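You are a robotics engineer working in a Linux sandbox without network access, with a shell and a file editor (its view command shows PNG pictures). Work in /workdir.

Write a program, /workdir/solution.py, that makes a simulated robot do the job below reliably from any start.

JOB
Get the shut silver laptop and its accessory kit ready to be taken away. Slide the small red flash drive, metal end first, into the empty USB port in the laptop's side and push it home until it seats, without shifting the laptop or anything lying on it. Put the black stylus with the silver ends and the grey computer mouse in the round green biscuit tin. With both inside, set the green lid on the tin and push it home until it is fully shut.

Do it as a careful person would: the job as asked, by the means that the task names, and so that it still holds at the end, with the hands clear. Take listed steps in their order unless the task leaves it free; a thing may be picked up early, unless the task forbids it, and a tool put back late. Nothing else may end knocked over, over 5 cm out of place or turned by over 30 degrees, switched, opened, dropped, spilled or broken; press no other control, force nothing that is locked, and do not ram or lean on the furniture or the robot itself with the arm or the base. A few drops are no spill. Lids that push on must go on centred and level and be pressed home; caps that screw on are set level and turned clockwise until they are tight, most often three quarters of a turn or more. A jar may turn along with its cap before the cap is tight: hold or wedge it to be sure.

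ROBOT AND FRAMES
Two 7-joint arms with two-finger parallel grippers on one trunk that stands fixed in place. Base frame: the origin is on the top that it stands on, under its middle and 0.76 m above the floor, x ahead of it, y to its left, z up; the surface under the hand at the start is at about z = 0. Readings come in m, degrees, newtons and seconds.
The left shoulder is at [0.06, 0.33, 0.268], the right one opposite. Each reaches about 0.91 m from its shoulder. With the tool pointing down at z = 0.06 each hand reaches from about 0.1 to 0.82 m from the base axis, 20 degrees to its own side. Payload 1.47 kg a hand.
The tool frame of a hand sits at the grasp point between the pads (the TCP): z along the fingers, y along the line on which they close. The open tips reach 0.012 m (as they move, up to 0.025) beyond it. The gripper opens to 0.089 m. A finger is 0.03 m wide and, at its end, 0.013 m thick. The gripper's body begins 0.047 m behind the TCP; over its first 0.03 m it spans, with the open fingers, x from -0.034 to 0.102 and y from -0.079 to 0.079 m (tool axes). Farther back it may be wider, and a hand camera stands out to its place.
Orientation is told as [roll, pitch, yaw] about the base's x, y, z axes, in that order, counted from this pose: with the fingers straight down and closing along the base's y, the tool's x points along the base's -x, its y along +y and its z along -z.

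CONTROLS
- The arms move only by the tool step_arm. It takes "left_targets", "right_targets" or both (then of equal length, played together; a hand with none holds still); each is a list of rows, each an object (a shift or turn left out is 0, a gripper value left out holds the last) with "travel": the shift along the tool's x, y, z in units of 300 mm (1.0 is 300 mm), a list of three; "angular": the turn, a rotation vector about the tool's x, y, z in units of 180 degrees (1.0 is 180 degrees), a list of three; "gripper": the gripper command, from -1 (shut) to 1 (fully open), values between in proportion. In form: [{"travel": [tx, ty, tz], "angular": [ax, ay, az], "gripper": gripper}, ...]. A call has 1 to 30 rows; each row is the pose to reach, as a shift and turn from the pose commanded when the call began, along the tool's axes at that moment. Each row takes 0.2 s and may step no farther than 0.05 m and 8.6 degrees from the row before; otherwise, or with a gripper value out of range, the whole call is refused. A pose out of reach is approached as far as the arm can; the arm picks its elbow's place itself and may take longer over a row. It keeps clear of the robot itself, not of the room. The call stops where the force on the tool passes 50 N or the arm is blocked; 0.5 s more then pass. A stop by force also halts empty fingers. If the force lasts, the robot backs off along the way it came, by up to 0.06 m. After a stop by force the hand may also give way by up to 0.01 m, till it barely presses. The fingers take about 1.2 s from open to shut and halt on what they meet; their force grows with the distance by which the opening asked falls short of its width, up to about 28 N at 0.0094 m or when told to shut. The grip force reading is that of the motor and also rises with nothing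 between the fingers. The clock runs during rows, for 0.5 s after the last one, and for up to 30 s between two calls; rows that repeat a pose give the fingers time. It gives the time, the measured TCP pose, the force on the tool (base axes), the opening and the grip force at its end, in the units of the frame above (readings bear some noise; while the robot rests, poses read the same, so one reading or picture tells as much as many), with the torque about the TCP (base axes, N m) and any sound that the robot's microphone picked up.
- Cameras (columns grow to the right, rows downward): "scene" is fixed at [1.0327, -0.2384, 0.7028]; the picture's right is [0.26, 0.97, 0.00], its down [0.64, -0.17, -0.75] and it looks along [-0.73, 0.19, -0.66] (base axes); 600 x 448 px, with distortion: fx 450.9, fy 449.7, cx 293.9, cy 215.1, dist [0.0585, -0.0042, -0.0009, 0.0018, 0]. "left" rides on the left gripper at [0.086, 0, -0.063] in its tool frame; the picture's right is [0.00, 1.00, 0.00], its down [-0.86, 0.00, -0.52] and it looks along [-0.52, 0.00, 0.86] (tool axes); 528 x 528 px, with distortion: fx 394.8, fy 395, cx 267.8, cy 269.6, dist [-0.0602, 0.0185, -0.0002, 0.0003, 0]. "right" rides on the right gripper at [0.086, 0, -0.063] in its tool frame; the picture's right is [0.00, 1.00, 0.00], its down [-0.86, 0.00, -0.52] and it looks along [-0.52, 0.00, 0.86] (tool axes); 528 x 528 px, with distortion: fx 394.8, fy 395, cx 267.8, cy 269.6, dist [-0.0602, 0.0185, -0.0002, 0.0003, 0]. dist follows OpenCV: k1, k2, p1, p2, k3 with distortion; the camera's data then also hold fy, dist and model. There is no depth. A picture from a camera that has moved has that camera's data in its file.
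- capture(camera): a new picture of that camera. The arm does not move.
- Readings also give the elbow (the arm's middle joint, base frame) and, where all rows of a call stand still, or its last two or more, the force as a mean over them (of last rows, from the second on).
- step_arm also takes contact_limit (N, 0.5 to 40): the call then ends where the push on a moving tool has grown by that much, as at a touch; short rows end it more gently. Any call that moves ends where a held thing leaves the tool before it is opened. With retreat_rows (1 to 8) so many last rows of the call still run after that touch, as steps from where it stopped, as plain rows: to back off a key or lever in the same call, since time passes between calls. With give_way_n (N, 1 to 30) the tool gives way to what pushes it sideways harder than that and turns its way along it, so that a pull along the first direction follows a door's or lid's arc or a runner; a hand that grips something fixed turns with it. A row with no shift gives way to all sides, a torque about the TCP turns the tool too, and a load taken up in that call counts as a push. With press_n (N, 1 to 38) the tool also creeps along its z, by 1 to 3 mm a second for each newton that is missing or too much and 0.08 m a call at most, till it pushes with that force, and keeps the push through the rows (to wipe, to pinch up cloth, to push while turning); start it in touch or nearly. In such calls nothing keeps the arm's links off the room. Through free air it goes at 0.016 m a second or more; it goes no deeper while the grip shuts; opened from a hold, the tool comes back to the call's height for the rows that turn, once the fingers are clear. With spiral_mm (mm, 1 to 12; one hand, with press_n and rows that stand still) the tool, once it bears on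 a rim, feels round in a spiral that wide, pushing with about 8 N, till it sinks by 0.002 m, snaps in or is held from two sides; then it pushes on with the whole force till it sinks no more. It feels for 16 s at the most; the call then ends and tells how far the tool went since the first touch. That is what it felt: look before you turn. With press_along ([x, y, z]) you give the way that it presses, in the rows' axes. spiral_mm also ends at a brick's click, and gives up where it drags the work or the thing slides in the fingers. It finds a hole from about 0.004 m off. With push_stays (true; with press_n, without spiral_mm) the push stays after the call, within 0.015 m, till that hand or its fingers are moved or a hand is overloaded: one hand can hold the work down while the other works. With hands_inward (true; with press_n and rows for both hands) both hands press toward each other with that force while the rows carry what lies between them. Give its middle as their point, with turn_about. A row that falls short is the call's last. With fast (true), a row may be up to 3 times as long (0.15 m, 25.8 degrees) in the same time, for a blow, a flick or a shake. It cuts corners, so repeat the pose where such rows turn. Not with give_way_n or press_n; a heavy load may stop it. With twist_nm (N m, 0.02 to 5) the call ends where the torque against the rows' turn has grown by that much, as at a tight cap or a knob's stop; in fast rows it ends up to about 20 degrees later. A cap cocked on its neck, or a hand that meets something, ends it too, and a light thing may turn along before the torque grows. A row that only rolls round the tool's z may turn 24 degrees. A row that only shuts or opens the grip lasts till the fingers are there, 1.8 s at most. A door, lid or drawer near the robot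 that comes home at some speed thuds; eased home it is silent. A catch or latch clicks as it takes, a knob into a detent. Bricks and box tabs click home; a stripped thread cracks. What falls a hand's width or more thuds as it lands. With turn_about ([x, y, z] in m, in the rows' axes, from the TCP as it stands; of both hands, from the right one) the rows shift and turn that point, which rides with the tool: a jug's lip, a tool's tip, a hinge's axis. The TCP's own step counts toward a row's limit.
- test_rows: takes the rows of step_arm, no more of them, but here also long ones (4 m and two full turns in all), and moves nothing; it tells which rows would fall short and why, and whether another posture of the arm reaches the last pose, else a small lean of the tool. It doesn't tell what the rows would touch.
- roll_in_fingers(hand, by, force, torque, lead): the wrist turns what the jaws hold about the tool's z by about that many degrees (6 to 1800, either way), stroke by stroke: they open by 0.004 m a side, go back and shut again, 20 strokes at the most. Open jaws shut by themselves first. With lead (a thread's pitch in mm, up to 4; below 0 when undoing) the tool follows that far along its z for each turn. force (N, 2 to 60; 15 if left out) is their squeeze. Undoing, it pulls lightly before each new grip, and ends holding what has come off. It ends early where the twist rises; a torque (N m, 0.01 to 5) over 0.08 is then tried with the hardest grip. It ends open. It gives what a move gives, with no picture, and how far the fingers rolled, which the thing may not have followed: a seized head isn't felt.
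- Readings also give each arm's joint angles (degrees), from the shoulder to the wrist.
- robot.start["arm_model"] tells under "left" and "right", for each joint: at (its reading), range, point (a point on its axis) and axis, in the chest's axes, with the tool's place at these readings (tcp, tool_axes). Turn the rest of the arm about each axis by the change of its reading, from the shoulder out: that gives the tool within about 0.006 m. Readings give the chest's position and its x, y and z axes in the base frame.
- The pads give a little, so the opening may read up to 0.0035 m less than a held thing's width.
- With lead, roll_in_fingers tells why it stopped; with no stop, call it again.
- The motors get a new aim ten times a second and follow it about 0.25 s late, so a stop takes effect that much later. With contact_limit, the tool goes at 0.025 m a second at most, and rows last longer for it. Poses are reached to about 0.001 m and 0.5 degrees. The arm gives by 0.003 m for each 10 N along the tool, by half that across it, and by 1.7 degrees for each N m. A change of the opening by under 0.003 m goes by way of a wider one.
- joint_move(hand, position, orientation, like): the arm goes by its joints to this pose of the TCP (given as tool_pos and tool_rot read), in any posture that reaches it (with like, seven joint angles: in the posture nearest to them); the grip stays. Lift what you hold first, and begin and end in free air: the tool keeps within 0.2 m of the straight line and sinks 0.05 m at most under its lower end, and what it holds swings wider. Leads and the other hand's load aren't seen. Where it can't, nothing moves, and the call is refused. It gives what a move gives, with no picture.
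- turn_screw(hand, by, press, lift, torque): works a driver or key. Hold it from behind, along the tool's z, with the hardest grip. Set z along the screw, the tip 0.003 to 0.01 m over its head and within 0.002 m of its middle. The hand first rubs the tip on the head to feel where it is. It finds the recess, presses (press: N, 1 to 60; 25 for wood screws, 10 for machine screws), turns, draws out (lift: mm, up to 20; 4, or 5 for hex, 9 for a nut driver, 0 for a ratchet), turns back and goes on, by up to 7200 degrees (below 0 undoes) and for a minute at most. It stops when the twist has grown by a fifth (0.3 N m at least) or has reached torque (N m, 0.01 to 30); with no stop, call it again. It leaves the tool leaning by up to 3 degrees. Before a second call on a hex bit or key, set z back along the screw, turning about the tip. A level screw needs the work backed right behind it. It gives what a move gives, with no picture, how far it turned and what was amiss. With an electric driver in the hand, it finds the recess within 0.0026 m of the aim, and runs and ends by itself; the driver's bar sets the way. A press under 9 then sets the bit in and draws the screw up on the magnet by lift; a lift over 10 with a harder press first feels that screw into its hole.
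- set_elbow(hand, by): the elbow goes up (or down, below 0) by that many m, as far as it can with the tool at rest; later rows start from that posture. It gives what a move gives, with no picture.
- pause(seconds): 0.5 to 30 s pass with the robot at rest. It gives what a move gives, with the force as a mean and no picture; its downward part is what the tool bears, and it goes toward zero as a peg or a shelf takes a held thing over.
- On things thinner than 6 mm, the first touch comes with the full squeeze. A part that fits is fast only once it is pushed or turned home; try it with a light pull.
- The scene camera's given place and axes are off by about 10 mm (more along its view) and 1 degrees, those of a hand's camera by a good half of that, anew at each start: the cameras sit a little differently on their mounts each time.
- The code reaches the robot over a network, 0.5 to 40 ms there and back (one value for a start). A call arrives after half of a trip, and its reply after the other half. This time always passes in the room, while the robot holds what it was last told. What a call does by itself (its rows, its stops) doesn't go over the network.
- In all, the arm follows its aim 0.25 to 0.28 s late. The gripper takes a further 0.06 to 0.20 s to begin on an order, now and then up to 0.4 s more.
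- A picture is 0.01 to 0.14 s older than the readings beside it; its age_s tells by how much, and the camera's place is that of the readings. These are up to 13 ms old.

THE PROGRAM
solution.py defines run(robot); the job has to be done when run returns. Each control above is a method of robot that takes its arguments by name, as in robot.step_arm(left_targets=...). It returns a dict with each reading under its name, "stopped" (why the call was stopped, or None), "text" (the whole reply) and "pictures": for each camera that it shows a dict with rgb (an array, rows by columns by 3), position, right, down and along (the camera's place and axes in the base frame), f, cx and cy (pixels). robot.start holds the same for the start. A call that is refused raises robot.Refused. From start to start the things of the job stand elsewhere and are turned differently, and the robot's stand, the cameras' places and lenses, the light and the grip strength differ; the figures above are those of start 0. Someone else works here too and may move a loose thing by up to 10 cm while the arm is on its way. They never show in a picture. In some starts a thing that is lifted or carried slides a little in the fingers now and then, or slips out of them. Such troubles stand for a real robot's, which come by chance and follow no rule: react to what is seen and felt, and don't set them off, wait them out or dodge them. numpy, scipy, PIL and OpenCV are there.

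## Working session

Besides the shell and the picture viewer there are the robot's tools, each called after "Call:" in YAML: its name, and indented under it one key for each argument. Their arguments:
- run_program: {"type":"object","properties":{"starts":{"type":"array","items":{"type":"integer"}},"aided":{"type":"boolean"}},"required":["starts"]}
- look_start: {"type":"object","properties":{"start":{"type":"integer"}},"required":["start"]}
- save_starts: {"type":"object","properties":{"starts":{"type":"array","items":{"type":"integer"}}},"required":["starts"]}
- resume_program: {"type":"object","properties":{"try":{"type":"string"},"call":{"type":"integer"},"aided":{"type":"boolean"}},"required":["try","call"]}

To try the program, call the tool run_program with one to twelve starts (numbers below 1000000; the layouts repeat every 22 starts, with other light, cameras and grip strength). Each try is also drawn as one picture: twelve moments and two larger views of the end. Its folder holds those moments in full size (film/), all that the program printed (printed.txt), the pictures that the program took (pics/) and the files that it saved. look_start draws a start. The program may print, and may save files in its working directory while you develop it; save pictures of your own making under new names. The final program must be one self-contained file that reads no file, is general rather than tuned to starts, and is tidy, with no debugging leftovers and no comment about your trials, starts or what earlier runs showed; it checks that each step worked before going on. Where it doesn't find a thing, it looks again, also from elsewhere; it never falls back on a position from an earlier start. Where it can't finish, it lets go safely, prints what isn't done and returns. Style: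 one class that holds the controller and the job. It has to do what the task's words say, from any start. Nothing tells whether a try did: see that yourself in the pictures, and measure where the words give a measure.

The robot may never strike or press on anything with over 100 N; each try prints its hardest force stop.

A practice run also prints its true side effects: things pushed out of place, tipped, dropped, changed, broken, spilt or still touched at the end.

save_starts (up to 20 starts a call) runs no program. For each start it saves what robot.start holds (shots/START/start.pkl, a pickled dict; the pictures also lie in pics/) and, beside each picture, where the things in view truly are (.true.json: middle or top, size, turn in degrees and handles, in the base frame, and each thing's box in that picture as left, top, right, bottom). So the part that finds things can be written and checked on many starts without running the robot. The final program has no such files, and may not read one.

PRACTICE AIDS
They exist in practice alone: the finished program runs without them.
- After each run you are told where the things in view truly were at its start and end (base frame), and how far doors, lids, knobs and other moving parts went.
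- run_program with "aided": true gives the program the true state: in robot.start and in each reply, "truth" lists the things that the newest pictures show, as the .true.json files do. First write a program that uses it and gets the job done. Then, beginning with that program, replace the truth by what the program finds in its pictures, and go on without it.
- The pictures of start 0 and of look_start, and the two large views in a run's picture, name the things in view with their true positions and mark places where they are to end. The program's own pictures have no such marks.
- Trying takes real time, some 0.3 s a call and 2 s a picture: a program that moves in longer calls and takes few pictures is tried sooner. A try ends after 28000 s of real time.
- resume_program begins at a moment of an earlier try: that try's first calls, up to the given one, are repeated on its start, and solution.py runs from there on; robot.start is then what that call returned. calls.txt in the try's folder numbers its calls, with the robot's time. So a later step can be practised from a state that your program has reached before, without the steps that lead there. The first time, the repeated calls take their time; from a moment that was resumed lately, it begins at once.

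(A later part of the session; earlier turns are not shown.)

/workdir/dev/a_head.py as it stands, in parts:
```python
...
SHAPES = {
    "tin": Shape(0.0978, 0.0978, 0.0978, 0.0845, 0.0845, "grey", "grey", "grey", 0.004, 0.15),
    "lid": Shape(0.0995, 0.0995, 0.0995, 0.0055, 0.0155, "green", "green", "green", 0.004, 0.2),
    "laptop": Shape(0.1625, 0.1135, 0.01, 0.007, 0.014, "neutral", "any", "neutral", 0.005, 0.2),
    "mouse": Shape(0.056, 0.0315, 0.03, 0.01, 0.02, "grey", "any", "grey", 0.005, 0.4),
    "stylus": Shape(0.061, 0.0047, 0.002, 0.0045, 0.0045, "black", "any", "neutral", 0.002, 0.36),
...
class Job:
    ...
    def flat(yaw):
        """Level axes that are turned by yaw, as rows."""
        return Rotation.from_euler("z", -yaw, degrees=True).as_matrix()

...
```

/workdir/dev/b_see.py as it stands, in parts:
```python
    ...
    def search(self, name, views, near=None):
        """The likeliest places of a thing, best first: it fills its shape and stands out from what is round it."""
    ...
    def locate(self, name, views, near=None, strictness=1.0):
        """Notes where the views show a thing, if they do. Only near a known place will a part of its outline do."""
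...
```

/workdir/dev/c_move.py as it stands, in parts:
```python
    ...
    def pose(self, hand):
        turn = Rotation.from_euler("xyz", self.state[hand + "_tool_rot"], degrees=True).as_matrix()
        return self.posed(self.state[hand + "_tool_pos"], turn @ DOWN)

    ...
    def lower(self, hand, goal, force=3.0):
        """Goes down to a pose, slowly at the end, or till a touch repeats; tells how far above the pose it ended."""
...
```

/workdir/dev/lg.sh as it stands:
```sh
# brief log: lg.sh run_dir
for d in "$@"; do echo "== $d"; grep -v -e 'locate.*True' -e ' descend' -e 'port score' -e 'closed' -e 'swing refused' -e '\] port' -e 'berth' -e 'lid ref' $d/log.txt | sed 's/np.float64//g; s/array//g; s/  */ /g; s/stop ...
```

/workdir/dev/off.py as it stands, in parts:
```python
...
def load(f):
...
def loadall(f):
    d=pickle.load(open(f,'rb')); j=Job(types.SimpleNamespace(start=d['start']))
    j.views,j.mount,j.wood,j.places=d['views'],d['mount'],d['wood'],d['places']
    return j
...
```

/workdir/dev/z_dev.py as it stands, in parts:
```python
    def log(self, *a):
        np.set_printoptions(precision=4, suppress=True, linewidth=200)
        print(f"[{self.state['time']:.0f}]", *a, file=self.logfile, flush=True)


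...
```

View /workdir/dev/m.png

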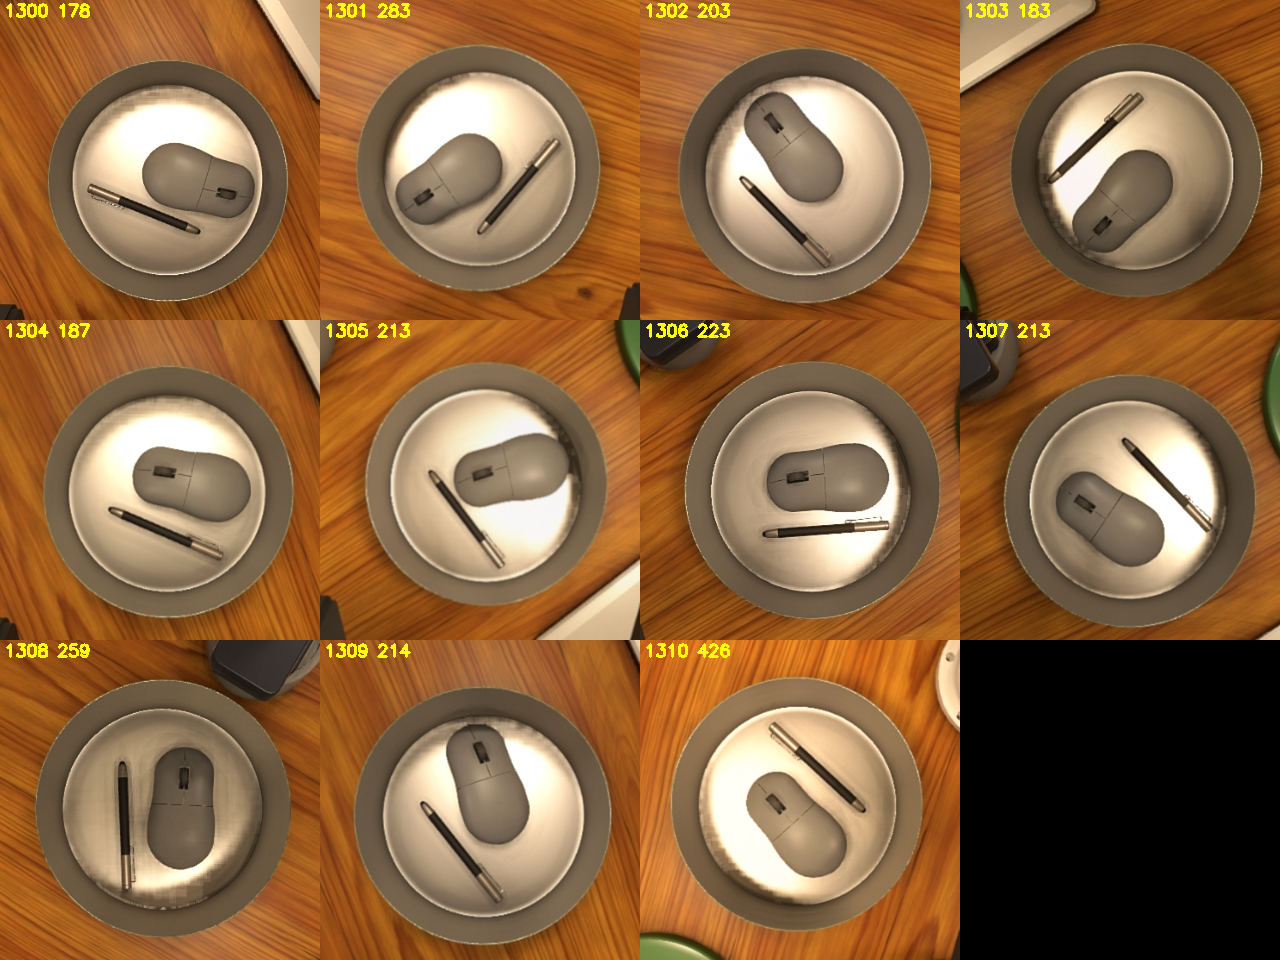

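View /workdir/dev/m2.png

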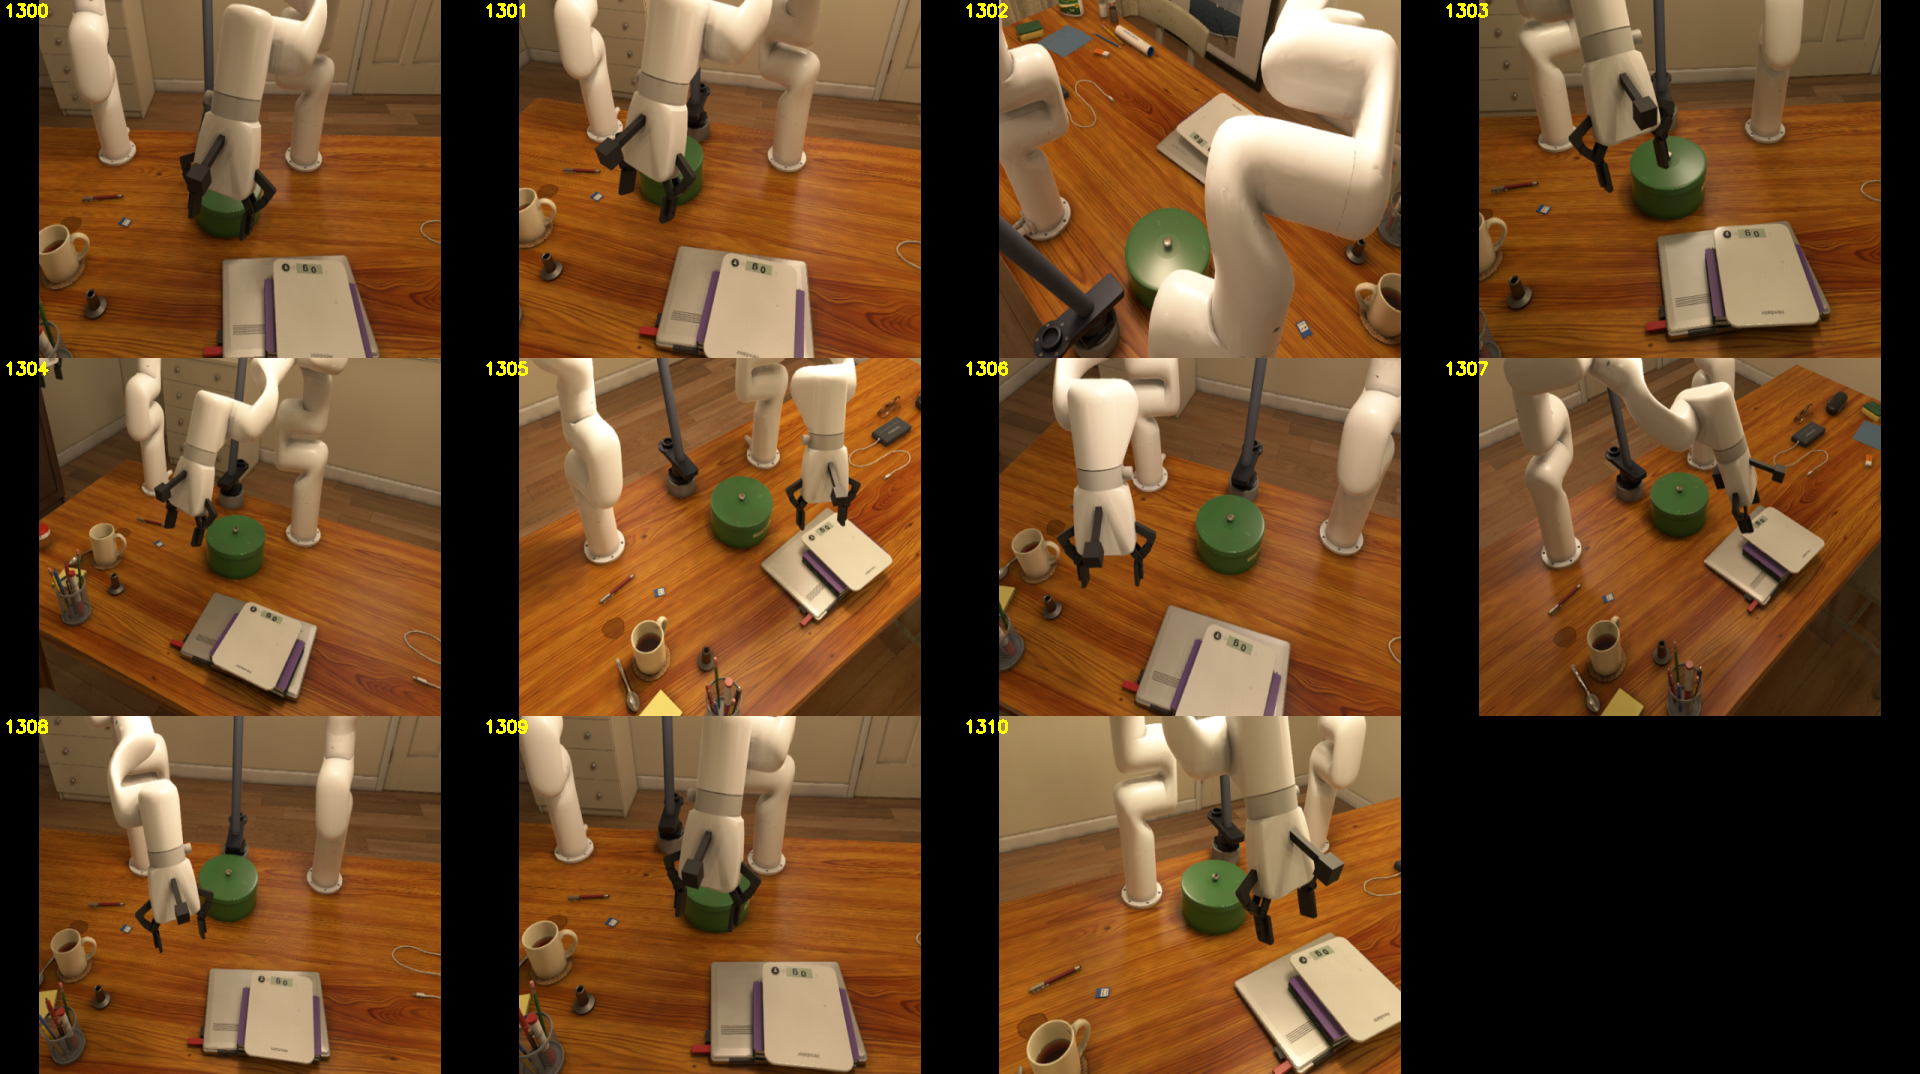

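```bash
cd /workdir; sh dev/lg.sh runs/072_start1308 runs/072_start1310 | cut -c1-150; grep -h -e 'at port' runs/072_*/log.txt | cut -c1-100; grep -h -e 'wheel' -e widths runs/072_*/log.txt | cut -c1-60 | paste - - | head -30
```

```text
== runs/072_start1308
[97] approach drive right (-0.013, 0, 0, 0) ((0.0), (0.0), (0.11), 0) [ 31. -4. -4. 114. -0. 70. -153.]
[107] stop right [ 0.4665 -0.1207 0.025 0.1 -0.1 0.2 ] TOUCH
[130] at port: slide 0.1293 -0.9912 aside 0.3640 [-0.0004 -0.0006 -0.0003 -0.0507 -0.3 0.4 ]
[131] line up [-0.3169 -0.1034 0.4 ] True
[134] pressed [ 0.6554 -0.0376 0.031 95. 0.2 -0.3 ] snap it sank and bears again, or is held from two side [[-0.05, -2.64, 0.14], [0.0001, 0.0008, -0.
[134] depth 0.0121 [ 0.6521 -0.0054 95.0507]
[155] approach stylus right (0, 0, 12, 0) ((0.0), (0.0), (0.096), 0) [ 38. -33. -13. 142. -16. 62. 44.]
[181] lowered -0.0017 0.0096
[194] in tin stylus 1.0 [ 0.033 -0.021 32. ]
[199] wheel 0.4195
[204] widths [19.474 12.1142]
[213] approach mouse left (0.008, 0, 12, 10) ((1.92), (0.4), (0.008), (0.023)) [ 68. -3. 16. 117. 12. 53. -79.]
[220] stop left [ 0.0822 -0.1806 0.0546 20. 11.6 10. ] TOUCH
[221] stop left [ 0.0823 -0.1812 0.0541 20. 11.6 10.1 ] TOUCH
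[290] widths [20.9774 11.7357]
[298] approach mouse left (0.016, 180, 12, 10) ((1.77), (1.0), (0.014), (0.021)) [ 82. 5. 14. 103. -9. 86. 113.]
[323] stop left [ 0.1832 0.0175 0.0371 -154.5 12. 9.9 ] TOUCH
[323] lowered -9.9999e-05 0.0624
[334] in tin mouse 0.99 [-0.011 0.014 28. ]
[355] approach lid left (0, 180, 0, 0) ((0.0), (0.0), (0.155), 0) [ 5. -54. 1. 151. 0. 82. 5.]
[374] lid lowered [ 0.0009 -0.0002 0.0068 0. 0. 0. ] False
[377] pressed [ 0.1803 -0.0015 0.1148 -179.7 -0.1 0.1 ] snap [[-2.62, 5.3, 11.19]]
[377] lid pushed [ 0.0008 -0.0009 -0. 0. 0.1 0. ] True
[380] stop left [ 0.1802 -0.002 0.1129 -179.7 -0.1 0.1 ] TOUCH
[380] lid felt 0.0012
[382] pressed [ 0.1804 -0.0028 0.1125 -179.8 0.1 0.2 ] None [[-2.99, 3.4, 15.14]]
[382] lid pressed 0.0008
[391] review shut lid [ 0.0417 -1.284 0.0001]
[400] review plugged drive [ 1.2202 -0.4875 -0.4636]
== runs/072_start1310
[86] approach drive right (-0.013, 0, 0, 0) ((0.0), (0.0), (0.115), 0) [ 18. -14. -15. 124. -4. 69. -176.]
[96] stop right [ 0.4668 -0.32 0.0248 0.3 -0.2 -0. ] TOUCH
[118] at port: slide -0.6845 -5.0626 aside -0.2614 [ 0.0005 0.0004 -0.0001 0.0515 -0. -0.1 ]
[118] set down drive True 0.0148
[119] stop right [ 0.6595 -0.2649 0.0283 95.1 -0.2 0. ] TOUCH
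[133] approach drive right (-0.013, 0, 0, 0) ((0.0), (0.0), (0.292), 0) [ 7. 26. -2. 75. 1. 79. 91.]
[150] at port: slide -0.5072 0.1198 aside -0.0491 [ 0.0002 -0.0002 -0.0002 -0.0485 -0.2 0. ]
[151] line up [-0.4287 -0.3483 -0.1 ] True
[154] pressed [ 0.6551 -0.2377 0.0312 94.9 0.4 0.1 ] snap it sank and bears again, or is held from two side [[-0.1, -2.48, 0.47], [0.0003, 0.0007, 0.0
[154] depth 0.0113 [ 0.6528 -0.2045 95.0485]
[174] approach stylus right (0, 0, 12, 0) ((0.0), (0.0), (0.042), 0) [ 24. -47. -14. 147. -22. 82. 104.]
[199] lowered -0.0006 0.0091
[212] in tin stylus 1.0 [ -0.006 -0.037 152. ]
[224] wheel 0.5459
[231] widths [19.5541 10.9076]
[236] approach mouse right (0.016, 0, -12, 0) ((0.6), (0.0), (0.205), 0) [-74. -51. -2. 148. -1. 95. 2.]
[317] widths [19.6717 10.8916]
[323] approach mouse right (0.008, 0, -12, 0) ((1.02), (0.0), (0.212), 0) [-75. -49. -1. 147. -0. 94. 1.]
[407] widths [19.5784 10.8526]
[410] approach mouse right (0, 180, 12, 0) ((0.24), (0.0), (0.196), 0) [ -37. -54. -26. 146. -16. 97. -155.]
[438] stop right [ 0.2065 -0.1383 0.0301 -32.5 12.5 0.3 ] TOUCH
[438] lowered 9.9999e-05 0.0629
[450] in tin mouse 0.95 [ -0.005 0.016 148. ]
[465] approach lid right (0, 240, 0, 0) ((0.0), (0.0), (0.105), 0) [ 48. 3. 16. 106. -1. 71. 4.]
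[478] stop right [ 0.2558 0.0175 0.175 -120.1 0.3 0.1 ] the held thing left the tool; the commanded pose is now th thud
[478] set down lid False 0.0
[538] fallen lid -0.9665 [0.283 0.1069 0.0016 0.0051 0.0448] 42
[560] approach lid right (0, 240, 0, 0) ((0.0), (0.0), (0.103), 0) [ 46. 3. 17. 107. -1. 71. 4.]
[579] stop right [ 0.2097 -0.1512 0.1269 -120. 0.1 -0.5 ] TOUCH
[580] lid lowered [-0.0003 0.0011 0.0071 0. 0.3 0. ] False
[582] pressed [ 0.208 -0.1496 0.1167 -120. 0.4 -0.3 ] snap [[-3.47, -4.35, 9.94]]
[582] lid pushed [-0.0009 0.0016 0.0015 0. 0.3 0.1 ] True
[585] stop right [ 0.208 -0.1496 0.1128 -120. 0.3 -0.2 ] TOUCH
[585] lid felt 0.0009
[588] pressed [ 0.2084 -0.1495 0.1123 -119.9 0.3 -0.1 ] None [[-4.12, -4.29, 14.75]]
[588] lid pressed 0.0004
[601] review shut lid [-1.223 1.6357 -0.0002]
[612] review plugged drive [ 0.6394 -0.6419 -0.5417]
[116] at port: slide 0.17499999300000008 0.26680655444605195 aside 0.48336892355824546 [-0.0002  0.0
[114] at port: slide -2.0379820581734838 -2.779112289828279 aside -0.08018832978379757 [-0.0011  0.0
[145] at port: slide -0.6309940034652228 -0.3294252016556701 aside 0.34684797713843213 [-0.     -0.0
[127] at port: slide -0.9504010334066477 -4.586657308393298 aside 0.18120373777523918 [-0.      0.00
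[160] at port: slide -0.2613179742049449 0.6825494502588538 aside -0.23443826532307988 [-0.     -0.0
[128] at port: slide -0.10527824186771201 0.24101652287852096 aside 0.30554317292501293 [ 0.0007 -0.
[123] at port: slide -1.7124610881455529 -0.30285691145246474 aside 0.16480964834616288 [-0.0001 -0.
[116] at port: slide -0.4281777730399801 -3.123534190549429 aside 0.33927753193518073 [-0.0007 -0.00
[150] at port: slide -0.25942783342406733 -0.6593616649016999 aside -0.22818021674702757 [ 0.0005 -0
[130] at port: slide -0.4644846472152309 1.1039212321402858 aside 0.8290226994594865 [ 0.0007  0.000
[164] at port: slide -0.17499999300000052 -0.21033040377542572 aside 0.9769934167744285 [ 0.0005 -0.
[129] at port: slide -1.9482690544694916 nan aside nan [-0.0008 -0.0007  0.0006  0.319   0.      0.1
[162] at port: slide -0.18196441470436808 -0.5022658625376949 aside 0.43820581129492897 [ 0.0002  0.
[130] at port: slide 0.12936209723334824 -0.9912845484879933 aside 0.3640798977244961 [-0.0004 -0.00
[116] at port: slide -2.2551337014367636 -3.5939719919367072 aside -0.7763573185955954 [ 0.0013  0.0
[148] at port: slide -0.6454478533824697 0.06225738115217029 aside -0.47452495820733087 [-0.0003  0.
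[118] at port: slide -0.6845675233567463 -5.062625126863829 aside -0.2614204937492632 [ 0.0005  0.00
[150] at port: slide -0.5072730912652157 0.11984897176030768 aside -0.049144476809680135 [ 0.0002 -0
[185]   wheel 0.40364462	[189]   widths [19.2266 11.3539]
[202]   wheel 0.45952392	[207]   widths [19.0161 11.0973]
[225]   wheel 0.49750575	[231]   widths [19.2098 11.4252]
[205]   wheel 0.26842272	[207]   widths [11.8952 18.8824]
[198]   wheel 0.3468213	[202]   widths [11.0646 19.165 ]
[220]   wheel 0.45448393	[226]   widths [11.6558 19.974 ]
[228]   wheel 0.42825034	[234]   widths [11.1229 18.8069]
[228]   wheel 0.35987547	[234]   widths [19.9102 11.6488]
[199]   wheel 0.41957867	[204]   widths [19.474  12.1142]
[290]   widths [20.9774 11.7357]	[218]   wheel 0.3346917
[223]   widths [19.4782 11.4308]	[224]   wheel 0.54593956
[231]   widths [19.5541 10.9076]	[317]   widths [19.6717 10.8916]
[407]   widths [19.5784 10.8526]	
```

```bash
cd /workdir; awk '/^\[22[4-9]\]|^\[2[3-9][0-9]\]|^\[3[0-9][0-9]\]|^\[4[0-2][0-9]\]/' runs/072_start1310/log.txt | cut -c1-170; ls runs/072_start1310/pics | grep png | tr '\n' ' '; cat dev/sheet.py
```

```text
[224]   locate mouse True [  0.106   -0.5179 103.7713] 0.94/0.90 0.94/0.89
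[224]   wheel 0.54593956
[231]   locate mouse True [  0.1054  -0.5178 103.256 ] 0.93/0.89 0.93/0.89
[231]   widths [19.5541 10.9076]
[236] approach mouse right (0.016, 0, -12, 0) (np.float64(0.6), np.float64(0.0), np.float64(0.205), 0) [-74. -51.  -2. 148.  -1.  95.   2.]
[239]   locate mouse True [  0.1061  -0.5171 106.2148] 0.89/0.88 0.89/0.89
[239]  descend mouse shift [ 0.0626  0.5195 -0.      2.9588  0.      0.    ]
[247]   locate mouse True [  0.1008  -0.5007 109.922 ] 0.51/0.46 0.49/0.57
[247]  descend mouse shift [-6.1881 16.2104  0.      3.7072  0.      0.    ]
[306]   locate tin True [ 0.2091 -0.1518  0.0002] 0.99/1.00 0.99/1.00
[317]   locate mouse True [  0.1057  -0.5178 103.6278] 0.92/0.90 0.92/0.89
[317]   widths [19.6717 10.8916]
[323] approach mouse right (0.008, 0, -12, 0) (np.float64(1.02), np.float64(0.0), np.float64(0.212), 0) [-75. -49.  -1. 147.  -0.  94.   1.]
[325]   locate mouse True [  0.106   -0.5171 106.1339] 0.93/0.88 0.93/0.88
[325]  descend mouse shift [0.063  0.6049 0.     2.5061 0.     0.    ]
[333]   locate mouse True [  0.0979  -0.4994 104.3764] 0.51/0.46 0.47/0.66 0.62/0.49
[333]  descend mouse shift [-7.9664 17.7668  0.     -1.7575  0.      0.    ]
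[396]   locate tin True [ 0.2093 -0.1517  0.0001] 0.98/1.00 0.98/1.00
[407]   locate mouse True [  0.106   -0.5179 103.5932] 0.94/0.89 0.94/0.89
[407]   widths [19.5784 10.8526]
[410] approach mouse right (0, 180, 12, 0) (np.float64(0.24), np.float64(0.0), np.float64(0.196), 0) [ -37.  -54.  -26.  146.  -16.   97. -155.]
[413]   locate mouse True [  0.1054  -0.5168 102.6979] 0.92/0.93 0.92/0.93
[413]  descend mouse shift [-0.5619  1.0202  0.     -0.8953  0.      0.    ]
[421]   locate mouse True [  0.1052  -0.5168 100.8248] 0.76/0.79 0.76/0.80
[421]  descend mouse shift [-0.3376  0.0415  0.     -1.8731  0.      0.    ]
[423]  closed mouse 0.0629 [  0.1069  -0.5194   0.026  -77.2     12.1      0.    ]
[423] berth mouse 0.33 (np.float64(1.9232702018134642), array([  0.2061,  -0.1379,   0.03  , -32.2   ,  12.1   ,   0.    ]))
000_left.png 000_right.png 000_scene.png 005_right.png 008_right.png 012_right.png 015_right.png 019_right.png 022_right.png 026_right.png 031_left.png 034_left.png 038_left.png 041_left.png 045_left.png 048_left.png 052_left.png 061_right.png 067_right.png 075_right.png 080_right.png 084_right.png 093_right.png 101_right.png 109_right.png 114_right.png 117_right.png 123_right.png 132_right.png 140_right.png 145_right.png 152_right.png 164_left.png 171_right.png 175_right.png 182_right.png 187_right.png 192_left.png 196_left.png 199_left.png 202_left.png 205_left.png 208_left.png 212_left.png 216_right.png 219_right.png 222_right.png 226_right.png 229_right.png 232_right.png 235_right.png 242_left.png 248_right.png 256_right.png 260_right.png 266_left.png 269_left.png 272_left.png 275_left.png 279_left.png 282_left.png 285_left.png 289_right.png 292_right.png 295_right.png 299_right.png 302_right.png 305_right.png 308_right.png 314_left.png 321_right.png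 328_right.png 333_right.png 339_right.png 351_left.png 357_right.png 365_right.png 376_left.png 380_left.png 383_left.png 386_left.png 389_left.png 392_left.png 395_left.png 401_right.png 404_right.png 407_right.png 410_right.png 413_right.png 416_right.png 419_right.png 426_left.png 431_right.png 438_right.png 461_left.png 468_right.png import sys,glob,cv2,numpy as np
d=sys.argv[1]; ims=[]
for n in sys.argv[2:]:
    f=glob.glob(f'{d}/pics/{int(n):03d}_*.png')[0]
    im=cv2.resize(cv2.imread(f),(400,400),interpolation=cv2.INTER_AREA); cv2.putText(im,f.split('/')[-1][:-4],(4,18),0,0.6,(0,255,255),2); ims.append(im)
while len(ims)%4: ims.append(np.zeros_like(ims[0]))
cv2.imwrite('/workdir/dev/s_'+d[-4:]+'.png',np.vstack([np.hstack(ims[i:i+4]) for i in range(0,len(ims),4)]))
```

```bash
cd /workdir; python3 dev/sheet.py runs/072_start1310 175 182 187 256 260 328 333 339
```

```text
(no output)
```

View /workdir/dev/s_1310.png

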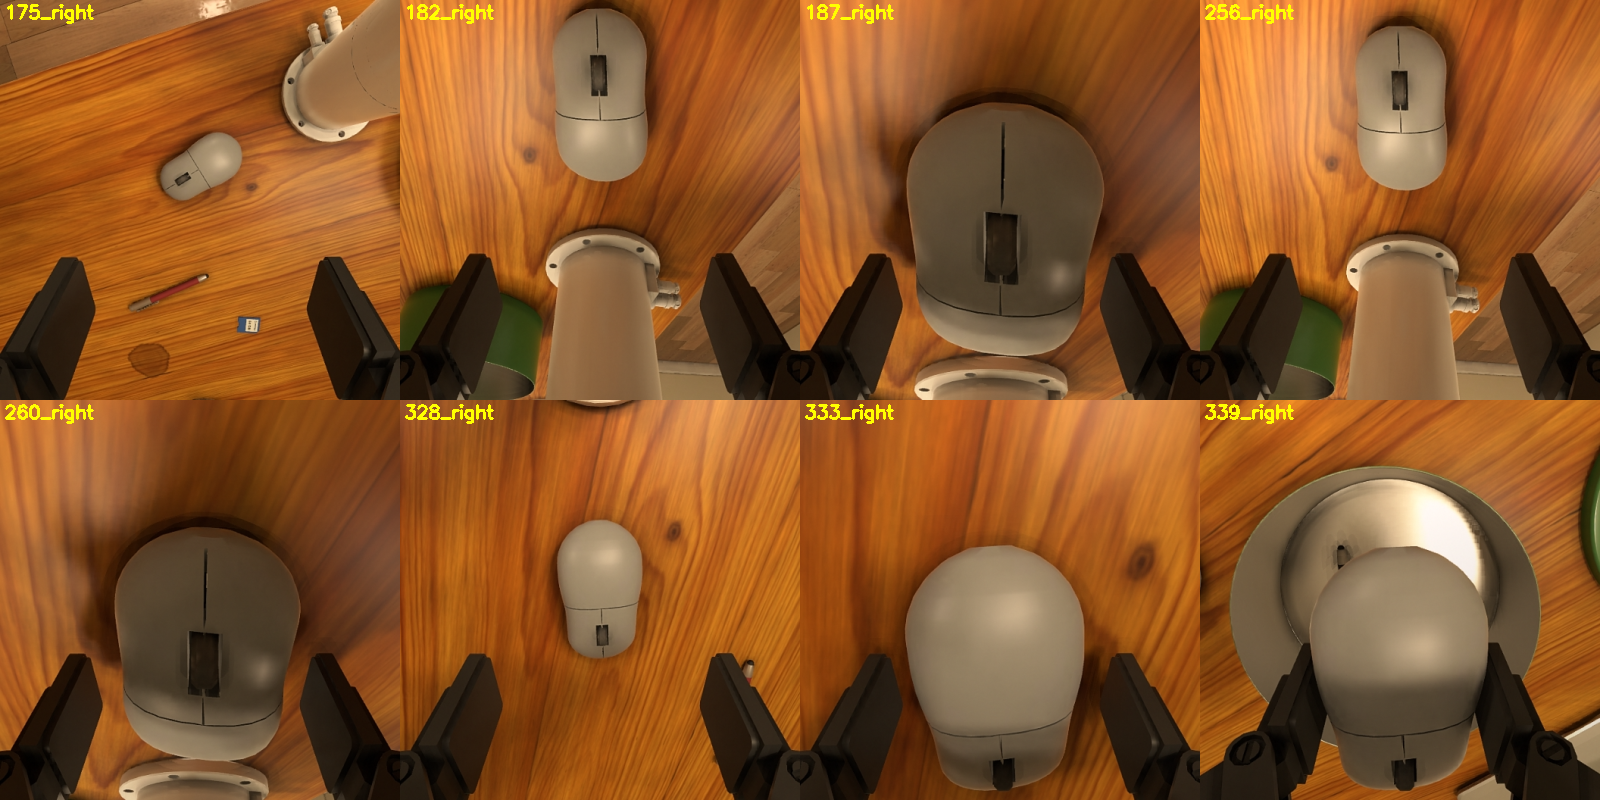

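```bash
cd /workdir/dev; cat off.py; sed -n 1,60p e41.py; ls ../runs/07[0-2]_*/all.pkl ../runs/06[5-9]_*/all.pkl | wc -l
```

```text
import pickle,glob,sys,re,time,types,numpy as np,cv2
np.set_printoptions(precision=2,suppress=True,linewidth=190)
sys.path.insert(0,'/workdir/dev')
src=''.join(open(f).read() for f in sorted(glob.glob('/workdir/dev/[a-h]_*.py')))
exec(compile(src,'sol','exec'))
Job.log=lambda self,*a: print(*a) if getattr(self,'verbose',0) else None
def load(f):
    d=pickle.load(open(f,'rb')); x,T=pickle.load(open(f.replace('survey','cal'),'rb'))
    j=Job(types.SimpleNamespace(start=d['start'])); j.views=d['views'][2:]
    j.mount=dict(zip(HANDS,x.reshape(2,6)))
    for h in HANDS:
        allp=np.concatenate([v['rgb'][::4,::4].reshape(-1,3) for v in j.views if v['hand']==h]); hsv=cv2.cvtColor(allp[None],cv2.COLOR_RGB2HSV)[0]
        j.wood[h]=np.median(allp[(hsv[:,1]>130)&(hsv[:,0]<25)&(hsv[:,2]>40)],0)+3
    P={}
    for n,k,o in (('tin','biscuit tin',0),('lid','lid',0),('laptop','laptop',0),('mouse','computer mouse',90),('stylus','stylus',0),('drive','flash drive',90)):
        P[n]=np.r_[T[k]['centre'][:2],T[k]['yaw']+o]
    P['drive'][0]-=0.006
    return j,P
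def loadall(f):
    d=pickle.load(open(f,'rb')); j=Job(types.SimpleNamespace(start=d['start']))
    j.views,j.mount,j.wood,j.places=d['views'],d['mount'],d['wood'],d['places']
    return j
def frompics(d,count=None):
    """A job with the views of a try that kept no pickle."""
    import json
    start=pickle.load(open('/workdir/runs/039_start1085/all.pkl','rb'))['start']
    j=Job(types.SimpleNamespace(start=start))
    for f in [f for f in sorted(glob.glob(d+'/pics/*.json')) if not f.split('/')[-1].startswith('000')][:count]:
        v=json.load(open(f)); v={k:(np.array(x) if isinstance(x,list) and k!='dist' else x) for k,x in v.items()}
        v['rgb']=cv2.imread(f[:-4]+'png')[...,::-1].copy(); v['hand']=f[:-5].split('_')[-1]; v['width']=OPEN
        lens=np.column_stack([v[k] for k in ('right','down','along')])
        a=np.arcsin(0.52); tool=lens@np.array([[0,1,0],[-np.cos(a),0,-np.sin(a)],[-np.sin(a),0,np.cos(a)]])
        ang=Rotation.from_matrix(DOWN@tool).as_euler('ZYX',degrees=True)*[-1,1,1]
        v['pose']=np.r_[v['position']-tool@[0.086,0,-0.063],ang]; j.views.append(v)
    return j
from off import *
tiles=[]
for s in sys.argv[1:]:
    j=loadall(s+'/all.pkl')
    L=open(s+'/log.txt').read().split('\n')
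    def arr(l): return np.array([float(x) for x in re.search(r'\[([^\[\]]*)\]',l.split(']',1)[1]).group(1).split()])
    ap=[i for i,l in enumerate(L) if 'approach mouse' in l]
    low=[v for v in j.views if v['pose'][2]<0.04 and v['width']>0.08]
    k=0
    for i in ap:
        if not ('locate mouse' in L[i+3]): continue
        p=arr(L[i+1]); v=low[k]; k+=1
        t=j.trace(SHAPES['mouse'],v,p)
        im=v['rgb'].copy(); pts,n=j.outline(SHAPES['mouse']); rim=j.spot(p,pts)
        rim[:,2]=np.where(np.einsum('ni,ni->n',n@j.flat(p[2]),j.camera(v)[0]-rim)>0,0.01,0.02)
        for a,u,w in zip(t[2],*j.project(v,rim)): cv2.circle(im,(int(u),int(w)),2,(0,255,0) if a else (255,0,0),-1)
        im=cv2.resize(im,(260,260)); cv2.putText(im,re.search(r'\(([^)]*)\)',L[i]).group(1)+' %.2f'%t[1],(2,14),0,0.5,(255,255,255))
        tiles.append(im)
while len(tiles)%6: tiles.append(tiles[0]*0)
cv2.imwrite('m.png',np.vstack([np.hstack(tiles[i:i+6]) for i in range(0,len(tiles),6)])[...,::-1])
23
```

```bash
cd /workdir/dev; cat > e42.py <<'E'
from off import *
# the last check before gripping the mouse, with other edge tones
rows=[]
for s in sorted(glob.glob('../runs/0[4-7]*/all.pkl')):
    s=s[:-8]
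    L=open(s+'/log.txt').read().split('\n')
    def arr(l): return np.array([float(x) for x in re.search(r'\[([^\[\]]*)\]',l.split(']',1)[1]).group(1).split()])
    ap=[i for i,l in enumerate(L) if 'approach mouse' in l]
    if not ap: continue
    j=loadall(s+'/all.pkl')
    low=[v for v in j.views if v['pose'][2]<0.045 and v['width']>0.075]
    good=[i for i in ap if i+3<len(L) and 'locate mouse' in L[i+3] and 'locate mouse True' in L[i+1]]
    if len(good)!=len(low): continue
    for i,v in zip(good,low):
        rows.append((s[8:],re.search(r'\(([^)]*)\)',L[i]).group(1),arr(L[i+1]),dict(v),j.mount,j.wood))
pickle.dump((rows,j.robot.start),open('lowmouse.pkl','wb')); print(len(rows))
E
python3 e42.py
cat > e43.py <<'E'
from off import *
rows,start=pickle.load(open('lowmouse.pkl','rb'))
base=SHAPES['mouse']
for label,shape in (('grey',base),('edge neutral',base._replace(edge='neutral')),('both neutral',base._replace(edge='neutral',fill='neutral'))):
    SHAPES['mouse']=shape; out=[]
    for s,style,p,v,mount,wood in rows:
        j=Job(types.SimpleNamespace(start=start)); j.mount,j.wood=mount,wood; j.places['mouse']=p
        ok=j.locate('mouse',[v],p,0.7); d=j.places['mouse']-p; a=j.flat(p[2])[:2,:2]@d[:2]*1000
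        out.append((max([c[0] for c in j.cands]+[0]),*a,d[2],s,style))
    sc=np.array([o[:4] for o in out]); print(label,'score pct',np.percentile(sc[:,0],[0,5,25,50]),'|along|',np.percentile(abs(sc[:,1]),[50,95,100]),'|across|',np.percentile(abs(sc[:,2]),[50,95,100]))
    for o in out:
        if o[0]<0.36 or np.hypot(o[1],o[2])>11 or abs(o[3])>9: print('   ',np.array(o[:4]),o[4:])
E
python3 e43.py
```

```text
81
grey score pct [0.21 0.36 0.53 0.59] |along| [ 1.66  6.17 19.01] |across| [1.16 3.36 4.03]
    [ 0.36  1.79 -1.36  1.43] ('042_start1115', '0.012, 180, -12, 0')
    [ 0.63 -2.8  -3.42  9.45] ('049_start1127', '-0.012, 180, 12, 0')
    [ 0.36  1.85 -0.48 -0.1 ] ('059_start1159', '0.012, 180, -12, 0')
    [0.28 0.   0.   0.  ] ('070_start1168', '0.016, 180, -12, 0')
    [ 0.56 -3.54 -4.03 11.81] ('070_start1176', '0.016, 180, 12, 0')
    [0.21 0.   0.   0.  ] ('070_start1178', '0.008, 0, -12, 0')
    [ 0.28 17.28  0.52  3.67] ('072_start1310', '0.016, 0, -12, 0')
    [ 0.31 19.01  2.88 -1.75] ('072_start1310', '0.008, 0, -12, 0')
edge neutral score pct [0.22 0.33 0.52 0.58] |along| [ 1.83  5.97 11.89] |across| [1.27 2.98 3.37]
    [  0.28 -11.89   2.69  -6.32] ('070_start1168', '0.016, 180, -12, 0')
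    [ 0.33 -2.61 -1.31 -6.93] ('070_start1168', '-0.012, 0, -12, 0')
    [ 0.54 -3.09 -3.37 10.5 ] ('070_start1176', '0.016, 180, 12, 0')
    [0.22 0.   0.   0.  ] ('070_start1178', '0.008, 0, -12, 0')
    [0.25 0.   0.   0.  ] ('072_start1310', '0.016, 0, -12, 0')
    [ 0.31  4.11  2.44 -3.71] ('072_start1310', '0.008, 0, -12, 0')
both neutral score pct [0.   0.33 0.53 0.59] |along| [ 1.83  5.97 11.89] |across| [1.26 2.98 3.37]
    [  0.28 -11.89   2.69  -6.32] ('070_start1168', '0.016, 180, -12, 0')
    [ 0.33 -2.61 -1.31 -6.93] ('070_start1168', '-0.012, 0, -12, 0')
    [ 0.55 -3.09 -3.37 10.5 ] ('070_start1176', '0.016, 180, 12, 0')
    [0. 0. 0. 0.] ('070_start1178', '0.008, 0, -12, 0')
    [0.28 0.   0.   0.  ] ('072_start1310', '0.016, 0, -12, 0')
    [ 0.31  4.11  2.44 -3.71] ('072_start1310', '0.008, 0, -12, 0')
```

```bash
cd /workdir; grep -n -E '^ *1(4[5-9]|5[0-9]|6[0-9])[ :.]' runs/072_start1308/calls.txt | cut -c1-200 | head -30; ls runs/072_start1308/film; ls runs/072_start1308/pics | grep png | tr '\n' ' '
```

```text
145:145 234.9 s joint_move
146:146 235.9 s pause
147:147 235.9 s capture
148:148 238.3 s joint_move
149:149 239.3 s pause
150:150 239.3 s capture
151:151 240.9 s joint_move
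152:152 241.9 s pause
153:153 242.0 s capture
154:154 243.6 s joint_move
155:155 244.7 s pause
156:156 244.7 s capture
157:157 247.6 s joint_move
158:158 248.6 s pause
159:159 248.6 s capture
160:160 250.3 s joint_move
161:161 251.3 s pause
162:162 251.4 s capture
163:163 252.6 s joint_move
164:164 253.6 s pause
165:165 253.7 s capture
166:166 255.6 s joint_move
167:167 258.5 s joint_move
168:168 259.6 s pause
169:169 259.6 s capture
00_0s.png
01_23s.png
02_47s.png
03_73s.png
04_98s.png
05_121s.png
06_155s.png
07_185s.png
08_232s.png
09_274s.png
10_343s.png
11_400s.png
000_left.png 000_right.png 000_scene.png 005_right.png 008_right.png 012_right.png 015_right.png 019_right.png 022_right.png 026_right.png 031_left.png 034_left.png 038_left.png 041_left.png 045_left.png 048_left.png 052_left.png 061_right.png 068_left.png 078_right.png 083_right.png 087_right.png 096_right.png 106_left.png 114_right.png 119_right.png 126_right.png 136_left.png 142_left.png 148_left.png 164_left.png 175_right.png 178_right.png 181_right.png 185_right.png 188_right.png 191_right.png 194_right.png 199_left.png 202_left.png 205_left.png 208_left.png 211_left.png 215_left.png 218_left.png 222_left.png 228_left.png 238_left.png 243_left.png 249_left.png 259_left.png 266_right.png 275_left.png 296_left.png 300_right.png 
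```

```bash
cd /workdir; awk '$2>208 && $2<228' runs/072_start1308/calls.txt; cat dev/mkx.sh; cat dev/x44.py | head -30
```

```text
127 209.4 s joint_move
128 209.4 s test_rows
129 209.4 s test_rows
130 209.4 s test_rows
131 210.2 s step_arm
132 211.2 s joint_move
133 211.2 s test_rows
134 212.7 s step_arm
135 212.8 s test_rows
136 214.3 s step_arm
137 215.3 s pause
138 215.4 s capture
139 220.1 s step_arm
140 221.1 s step_arm
141 223.2 s step_arm
142 226.1 s step_arm
143 227.6 s step_arm
# mkx.sh experiment.py : solution = class + experiment
cd /workdir/dev; cat a_head.py b_see.py c_move.py d_job.py > ../solution.py
cat >> ../solution.py <<'F'

    def log(self, *a):
        np.set_printoptions(precision=4, suppress=True, linewidth=200)
        print(f"[{self.state['time']:.0f}]", *a, file=self.logfile, flush=True)


def resume(robot, run):
    import pickle, types
    d = pickle.load(open(f'/workdir/runs/{run}/all.pkl', 'rb'))
    j = Job(types.SimpleNamespace(start=d['start']))
    j.robot, j.state = robot, robot.start
    j.mount, j.wood, j.places = d['mount'], d['wood'], d['places']
    j.logfile = open('log.txt', 'w')
    return j


def keep(j):
    import pickle
    pickle.dump(dict(views=[{k: v for k, v in w.items() if k != 'mask'} for w in j.kept], mount=j.mount, wood=j.wood, places=j.places,
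                     start={'arm_model': {h: {'point': [np.r_[j.shoulder[h], 0]]} for h in HANDS}}), open('all.pkl', 'wb'))

F
cat $1 >> ../solution.py; python3 -m py_compile ../solution.py

def run(robot):
    import traceback
    j = Job(robot)
    j.logfile = open('log.txt', 'w')
    try:
        j.prepare()
        home = j.places['mouse'].copy()
        spot = np.array([-0.045, -0.47, 95.0]) if home[1] < -0.4 else np.array([-0.04, -0.17, 100.0])
        j.pick('mouse', np.r_[spot[:2], 0])
        hand, name, taken = j.load
        goals = []
        for turn in (0, 180, 30, -30, 150, 210, 60, -60, 120, 240):
            yaw = spot[2] + turn
            goals.append(np.r_[j.spot(np.r_[spot[:2], yaw], (taken[:3] - [*j.places['mouse'][:2], 0]) @ j.flat(j.places['mouse'][2]).T), taken[3] + yaw - j.places['mouse'][2], taken[4:]])
        goals.sort(key=lambda g: j.strain(hand, g) + 100 * j.intrusion(g[:3] + j.hull(0.08) @ j.axes(g).T))
        g = j.carry(hand, goals)
        j.log('placed', g, j.lower(hand, g - [0, 0, 0.001, 0, 0, 0], 2.0))
        j.let_go()
        j.places['mouse'] = home + [0.1, 0, 0]
        j.log('NOW STOW')
        j.stow('mouse')
        j.log('DONE')
    except Exception:
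        traceback.print_exc(file=j.logfile)
    keep(j)
```

```bash
cd /workdir/dev; cat > x45.py <<'E'

def run(robot):
    j = resume(robot, '072_start1308')
    goal = np.array([0.0823, -0.1812, 0.03, 20., 12, 10])
    j.lower('left', goal)
    j.log(j.pose('left'), j.state['left_ft_force'], j.state['left_torque'], j.state['left_joint angles'], j.state['right_joint angles'], j.state['right_tool_pos'], j.state['right_elbow'], j.state['left_elbow'], j.state['text'][:300])
    robot.capture(camera='scene'); robot.capture(camera='left')
E
sh mkx.sh x45.py
```

```text
(no output)
```

Call:
resume_program:
  try: "072_start1308"
  call: 138

```text
start 1308: the program ran to its end; ended at 221 s after 4 calls; force stops 0; side effects: none; picture: runs/073_start1308/film.png
truly, at the start (base frame, m): stylus middle [0.399, -0.213, 0.005], turned -11.0 degrees; tin top [0.18, -0.001, 0.004], turned -87.0 degrees; computer mouse middle [0.072, -0.189, 0.019], turned 112.0 degrees; biscuit tin middle [0.18, -0.001, 0.043], turned -87.0 degrees; kitchen scale tare button middle [0.503, 0.135, 0.06], slid to -0.0 (shut 0.0, open 0.002); memory card middle [0.342, -0.315, 0.001], turned -20.0 degrees; kitchen scale middle [0.589, 0.19, 0.053], turned -90.0 degrees; flash drive middle [0.486, -0.12, 0.004], turned -90.0 degrees; mug middle [0.48, -0.41, 0.053], turned 115.0 degrees; notebook middle [0.59, 0.19, 0.037], turned 0.0 degrees; laptop lid middle [0.548, 0.15, 0.014], turned to -0.0 degrees (shut 0.0, open 105.0); stylus stand middle [0.575, -0.31, 0.025], turned -90.0 degrees; notebook middle [0.59, 0.19, 0.025], turned 0.0 degrees; laptop middle [0.55, 0.15, 0.007], turned -85.0 degrees; pencil middle [0.669, -0.344, 0.089], turned -9.0 degrees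; coaster middle [0.487, -0.426, 0.003], turned -90.0 degrees
truly, at the end (base frame, m): stylus middle [0.209, -0.026, 0.01], turned 31.0 degrees; tin top [0.18, -0.001, 0.004], turned -87.0 degrees; computer mouse middle [0.036, -0.119, 0.019], turned 103.0 degrees; biscuit tin middle [0.18, -0.001, 0.043], turned -87.0 degrees; memory card middle [0.342, -0.315, 0.001], turned -20.0 degrees; stylus middle [0.262, -0.41, 0.005], turned -82.0 degrees
truly, parts that move: kitchen scale tare button slides from 0 (shut) to 2 (open) mm: -0 at the start, -0 to -0 on the way, -0 at the end; laptop lid turns from 0 (shut) to 105 (open) degrees: -0 at the start, -0 to -0 on the way, -0 at the end
```

```bash
cd /workdir; cat runs/073_start1308/log.txt | cut -c1-900; ls runs/073_start1308/pics; awk '/^\[(19[5-9]|2[0-9][0-9]|30[0-9])\]/' runs/072_start1308/log.txt | cut -c1-150; python3 - <<'E'
import cv2,glob,numpy as np
fs=sorted(glob.glob('/workdir/runs/073_start1308/pics/*.png'))[-2:]+['/workdir/runs/072_start1308/pics/148_left.png']
ims=[cv2.imread(f) for f in fs]; ims=[cv2.resize(i,(int(i.shape[1]*528/i.shape[0]),528)) for i in ims]
cv2.imwrite('/workdir/dev/m.png',np.hstack(ims)); print(fs)
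E
```

```text
[220]   stop left [ 0.0822 -0.1802  0.0547 20.2    11.9    10.1   ] stopped in row 4 (left hand): the force on the tool changed by as much as was asked; the c None
[221]   stop left [ 0.0825 -0.1803  0.0546 20.2    11.9    10.1   ] stopped in row 1 (left hand): the force on the tool changed by as much as was asked; the c None
[221] [ 0.0825 -0.1803  0.0546 20.2    11.9    10.1   ] [0.2, 0.1, 0.1] [-0.01, -0.04, 0.01] [67.6, 18.6, 18.2, 131.2, 9.7, 18.5, -83.3] [-74.8, -7.0, -6.8, 106.2, -0.9, 80.7, 3.6] [0.1209, -0.7694, 0.3396] [0.0561, -0.3463, 0.5649] [0.0982, 0.1924, 0.5297] time: 220.9
left_tool_pos: [0.0825, -0.1803, 0.0546]
left_tool_rot: [-10.1, 11.9, 20.2]
left_ft_force: [0.2, 0.1, 0.1]
left_torque: [-0.01, -0.04, 0.01]
left_grip_width: 0.0842
left_grip_force: 0.1
left_joint angles: [67.6, 18.6, 18.2, 131.2, 9.7, 18.5, -83.3]
left_elbow: [0.0982, 0.1924, 0.5297]
ri
164_left.json
164_left.png
168_scene.json
168_scene.png
169_left.json
169_left.png
[199]   locate mouse True [ 0.0731 -0.1882 21.8536] 0.95/0.91 0.95/0.91
[199]   wheel 0.41957867
[204]   locate mouse True [ 0.073  -0.188  21.2136] 0.95/0.89 0.95/0.89
[204]   widths [19.474  12.1142]
[213] approach mouse left (0.008, 0, 12, 10) (np.float64(1.92), np.float64(0.4), np.float64(0.008), np.float64(0.023)) [ 68.  -3.  16. 117.  12.  53. 
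[215]   locate mouse True [ 0.0723 -0.1868 19.9209] 0.95/0.85 0.95/0.85
[215]  descend mouse shift [-0.616   0.92   -0.     -1.2927  0.      0.    ]
[220]   stop left [ 0.0822 -0.1806  0.0546 20.     11.6    10.    ] stopped in row 4 (left hand): the force on the tool changed by as much as was aske
[221]   stop left [ 0.0823 -0.1812  0.0541 20.     11.6    10.1   ] stopped in row 1 (left hand): the force on the tool changed by as much as was aske
[284]   locate tin True [ 0.1811 -0.0011 -0.0002] 0.92/1.00 0.92/1.00
[290]   locate mouse True [ 0.0376 -0.1154 14.1361] 0.90/0.89
[290]   widths [20.9774 11.7357]
[298] approach mouse left (0.016, 180, 12, 10) (np.float64(1.77), np.float64(1.0), np.float64(0.014), np.float64(0.021)) [ 82.   5.  14. 103.  -9.  86
[301]   locate mouse True [ 0.038  -0.1148 10.2428] 0.94/0.93 0.94/0.93
[301]  descend mouse shift [ 0.4712 -0.3242 -0.     -3.8934  0.      0.    ]
[309]   locate mouse True [ 0.0335 -0.1143  7.349 ] 0.69/0.86 0.69/0.86
[309]  descend mouse shift [-4.4974 -0.1915  0.     -2.8938  0.      0.    ]
['/workdir/runs/073_start1308/pics/168_scene.png', '/workdir/runs/073_start1308/pics/169_left.png', '/workdir/runs/072_start1308/pics/148_left.png']
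```

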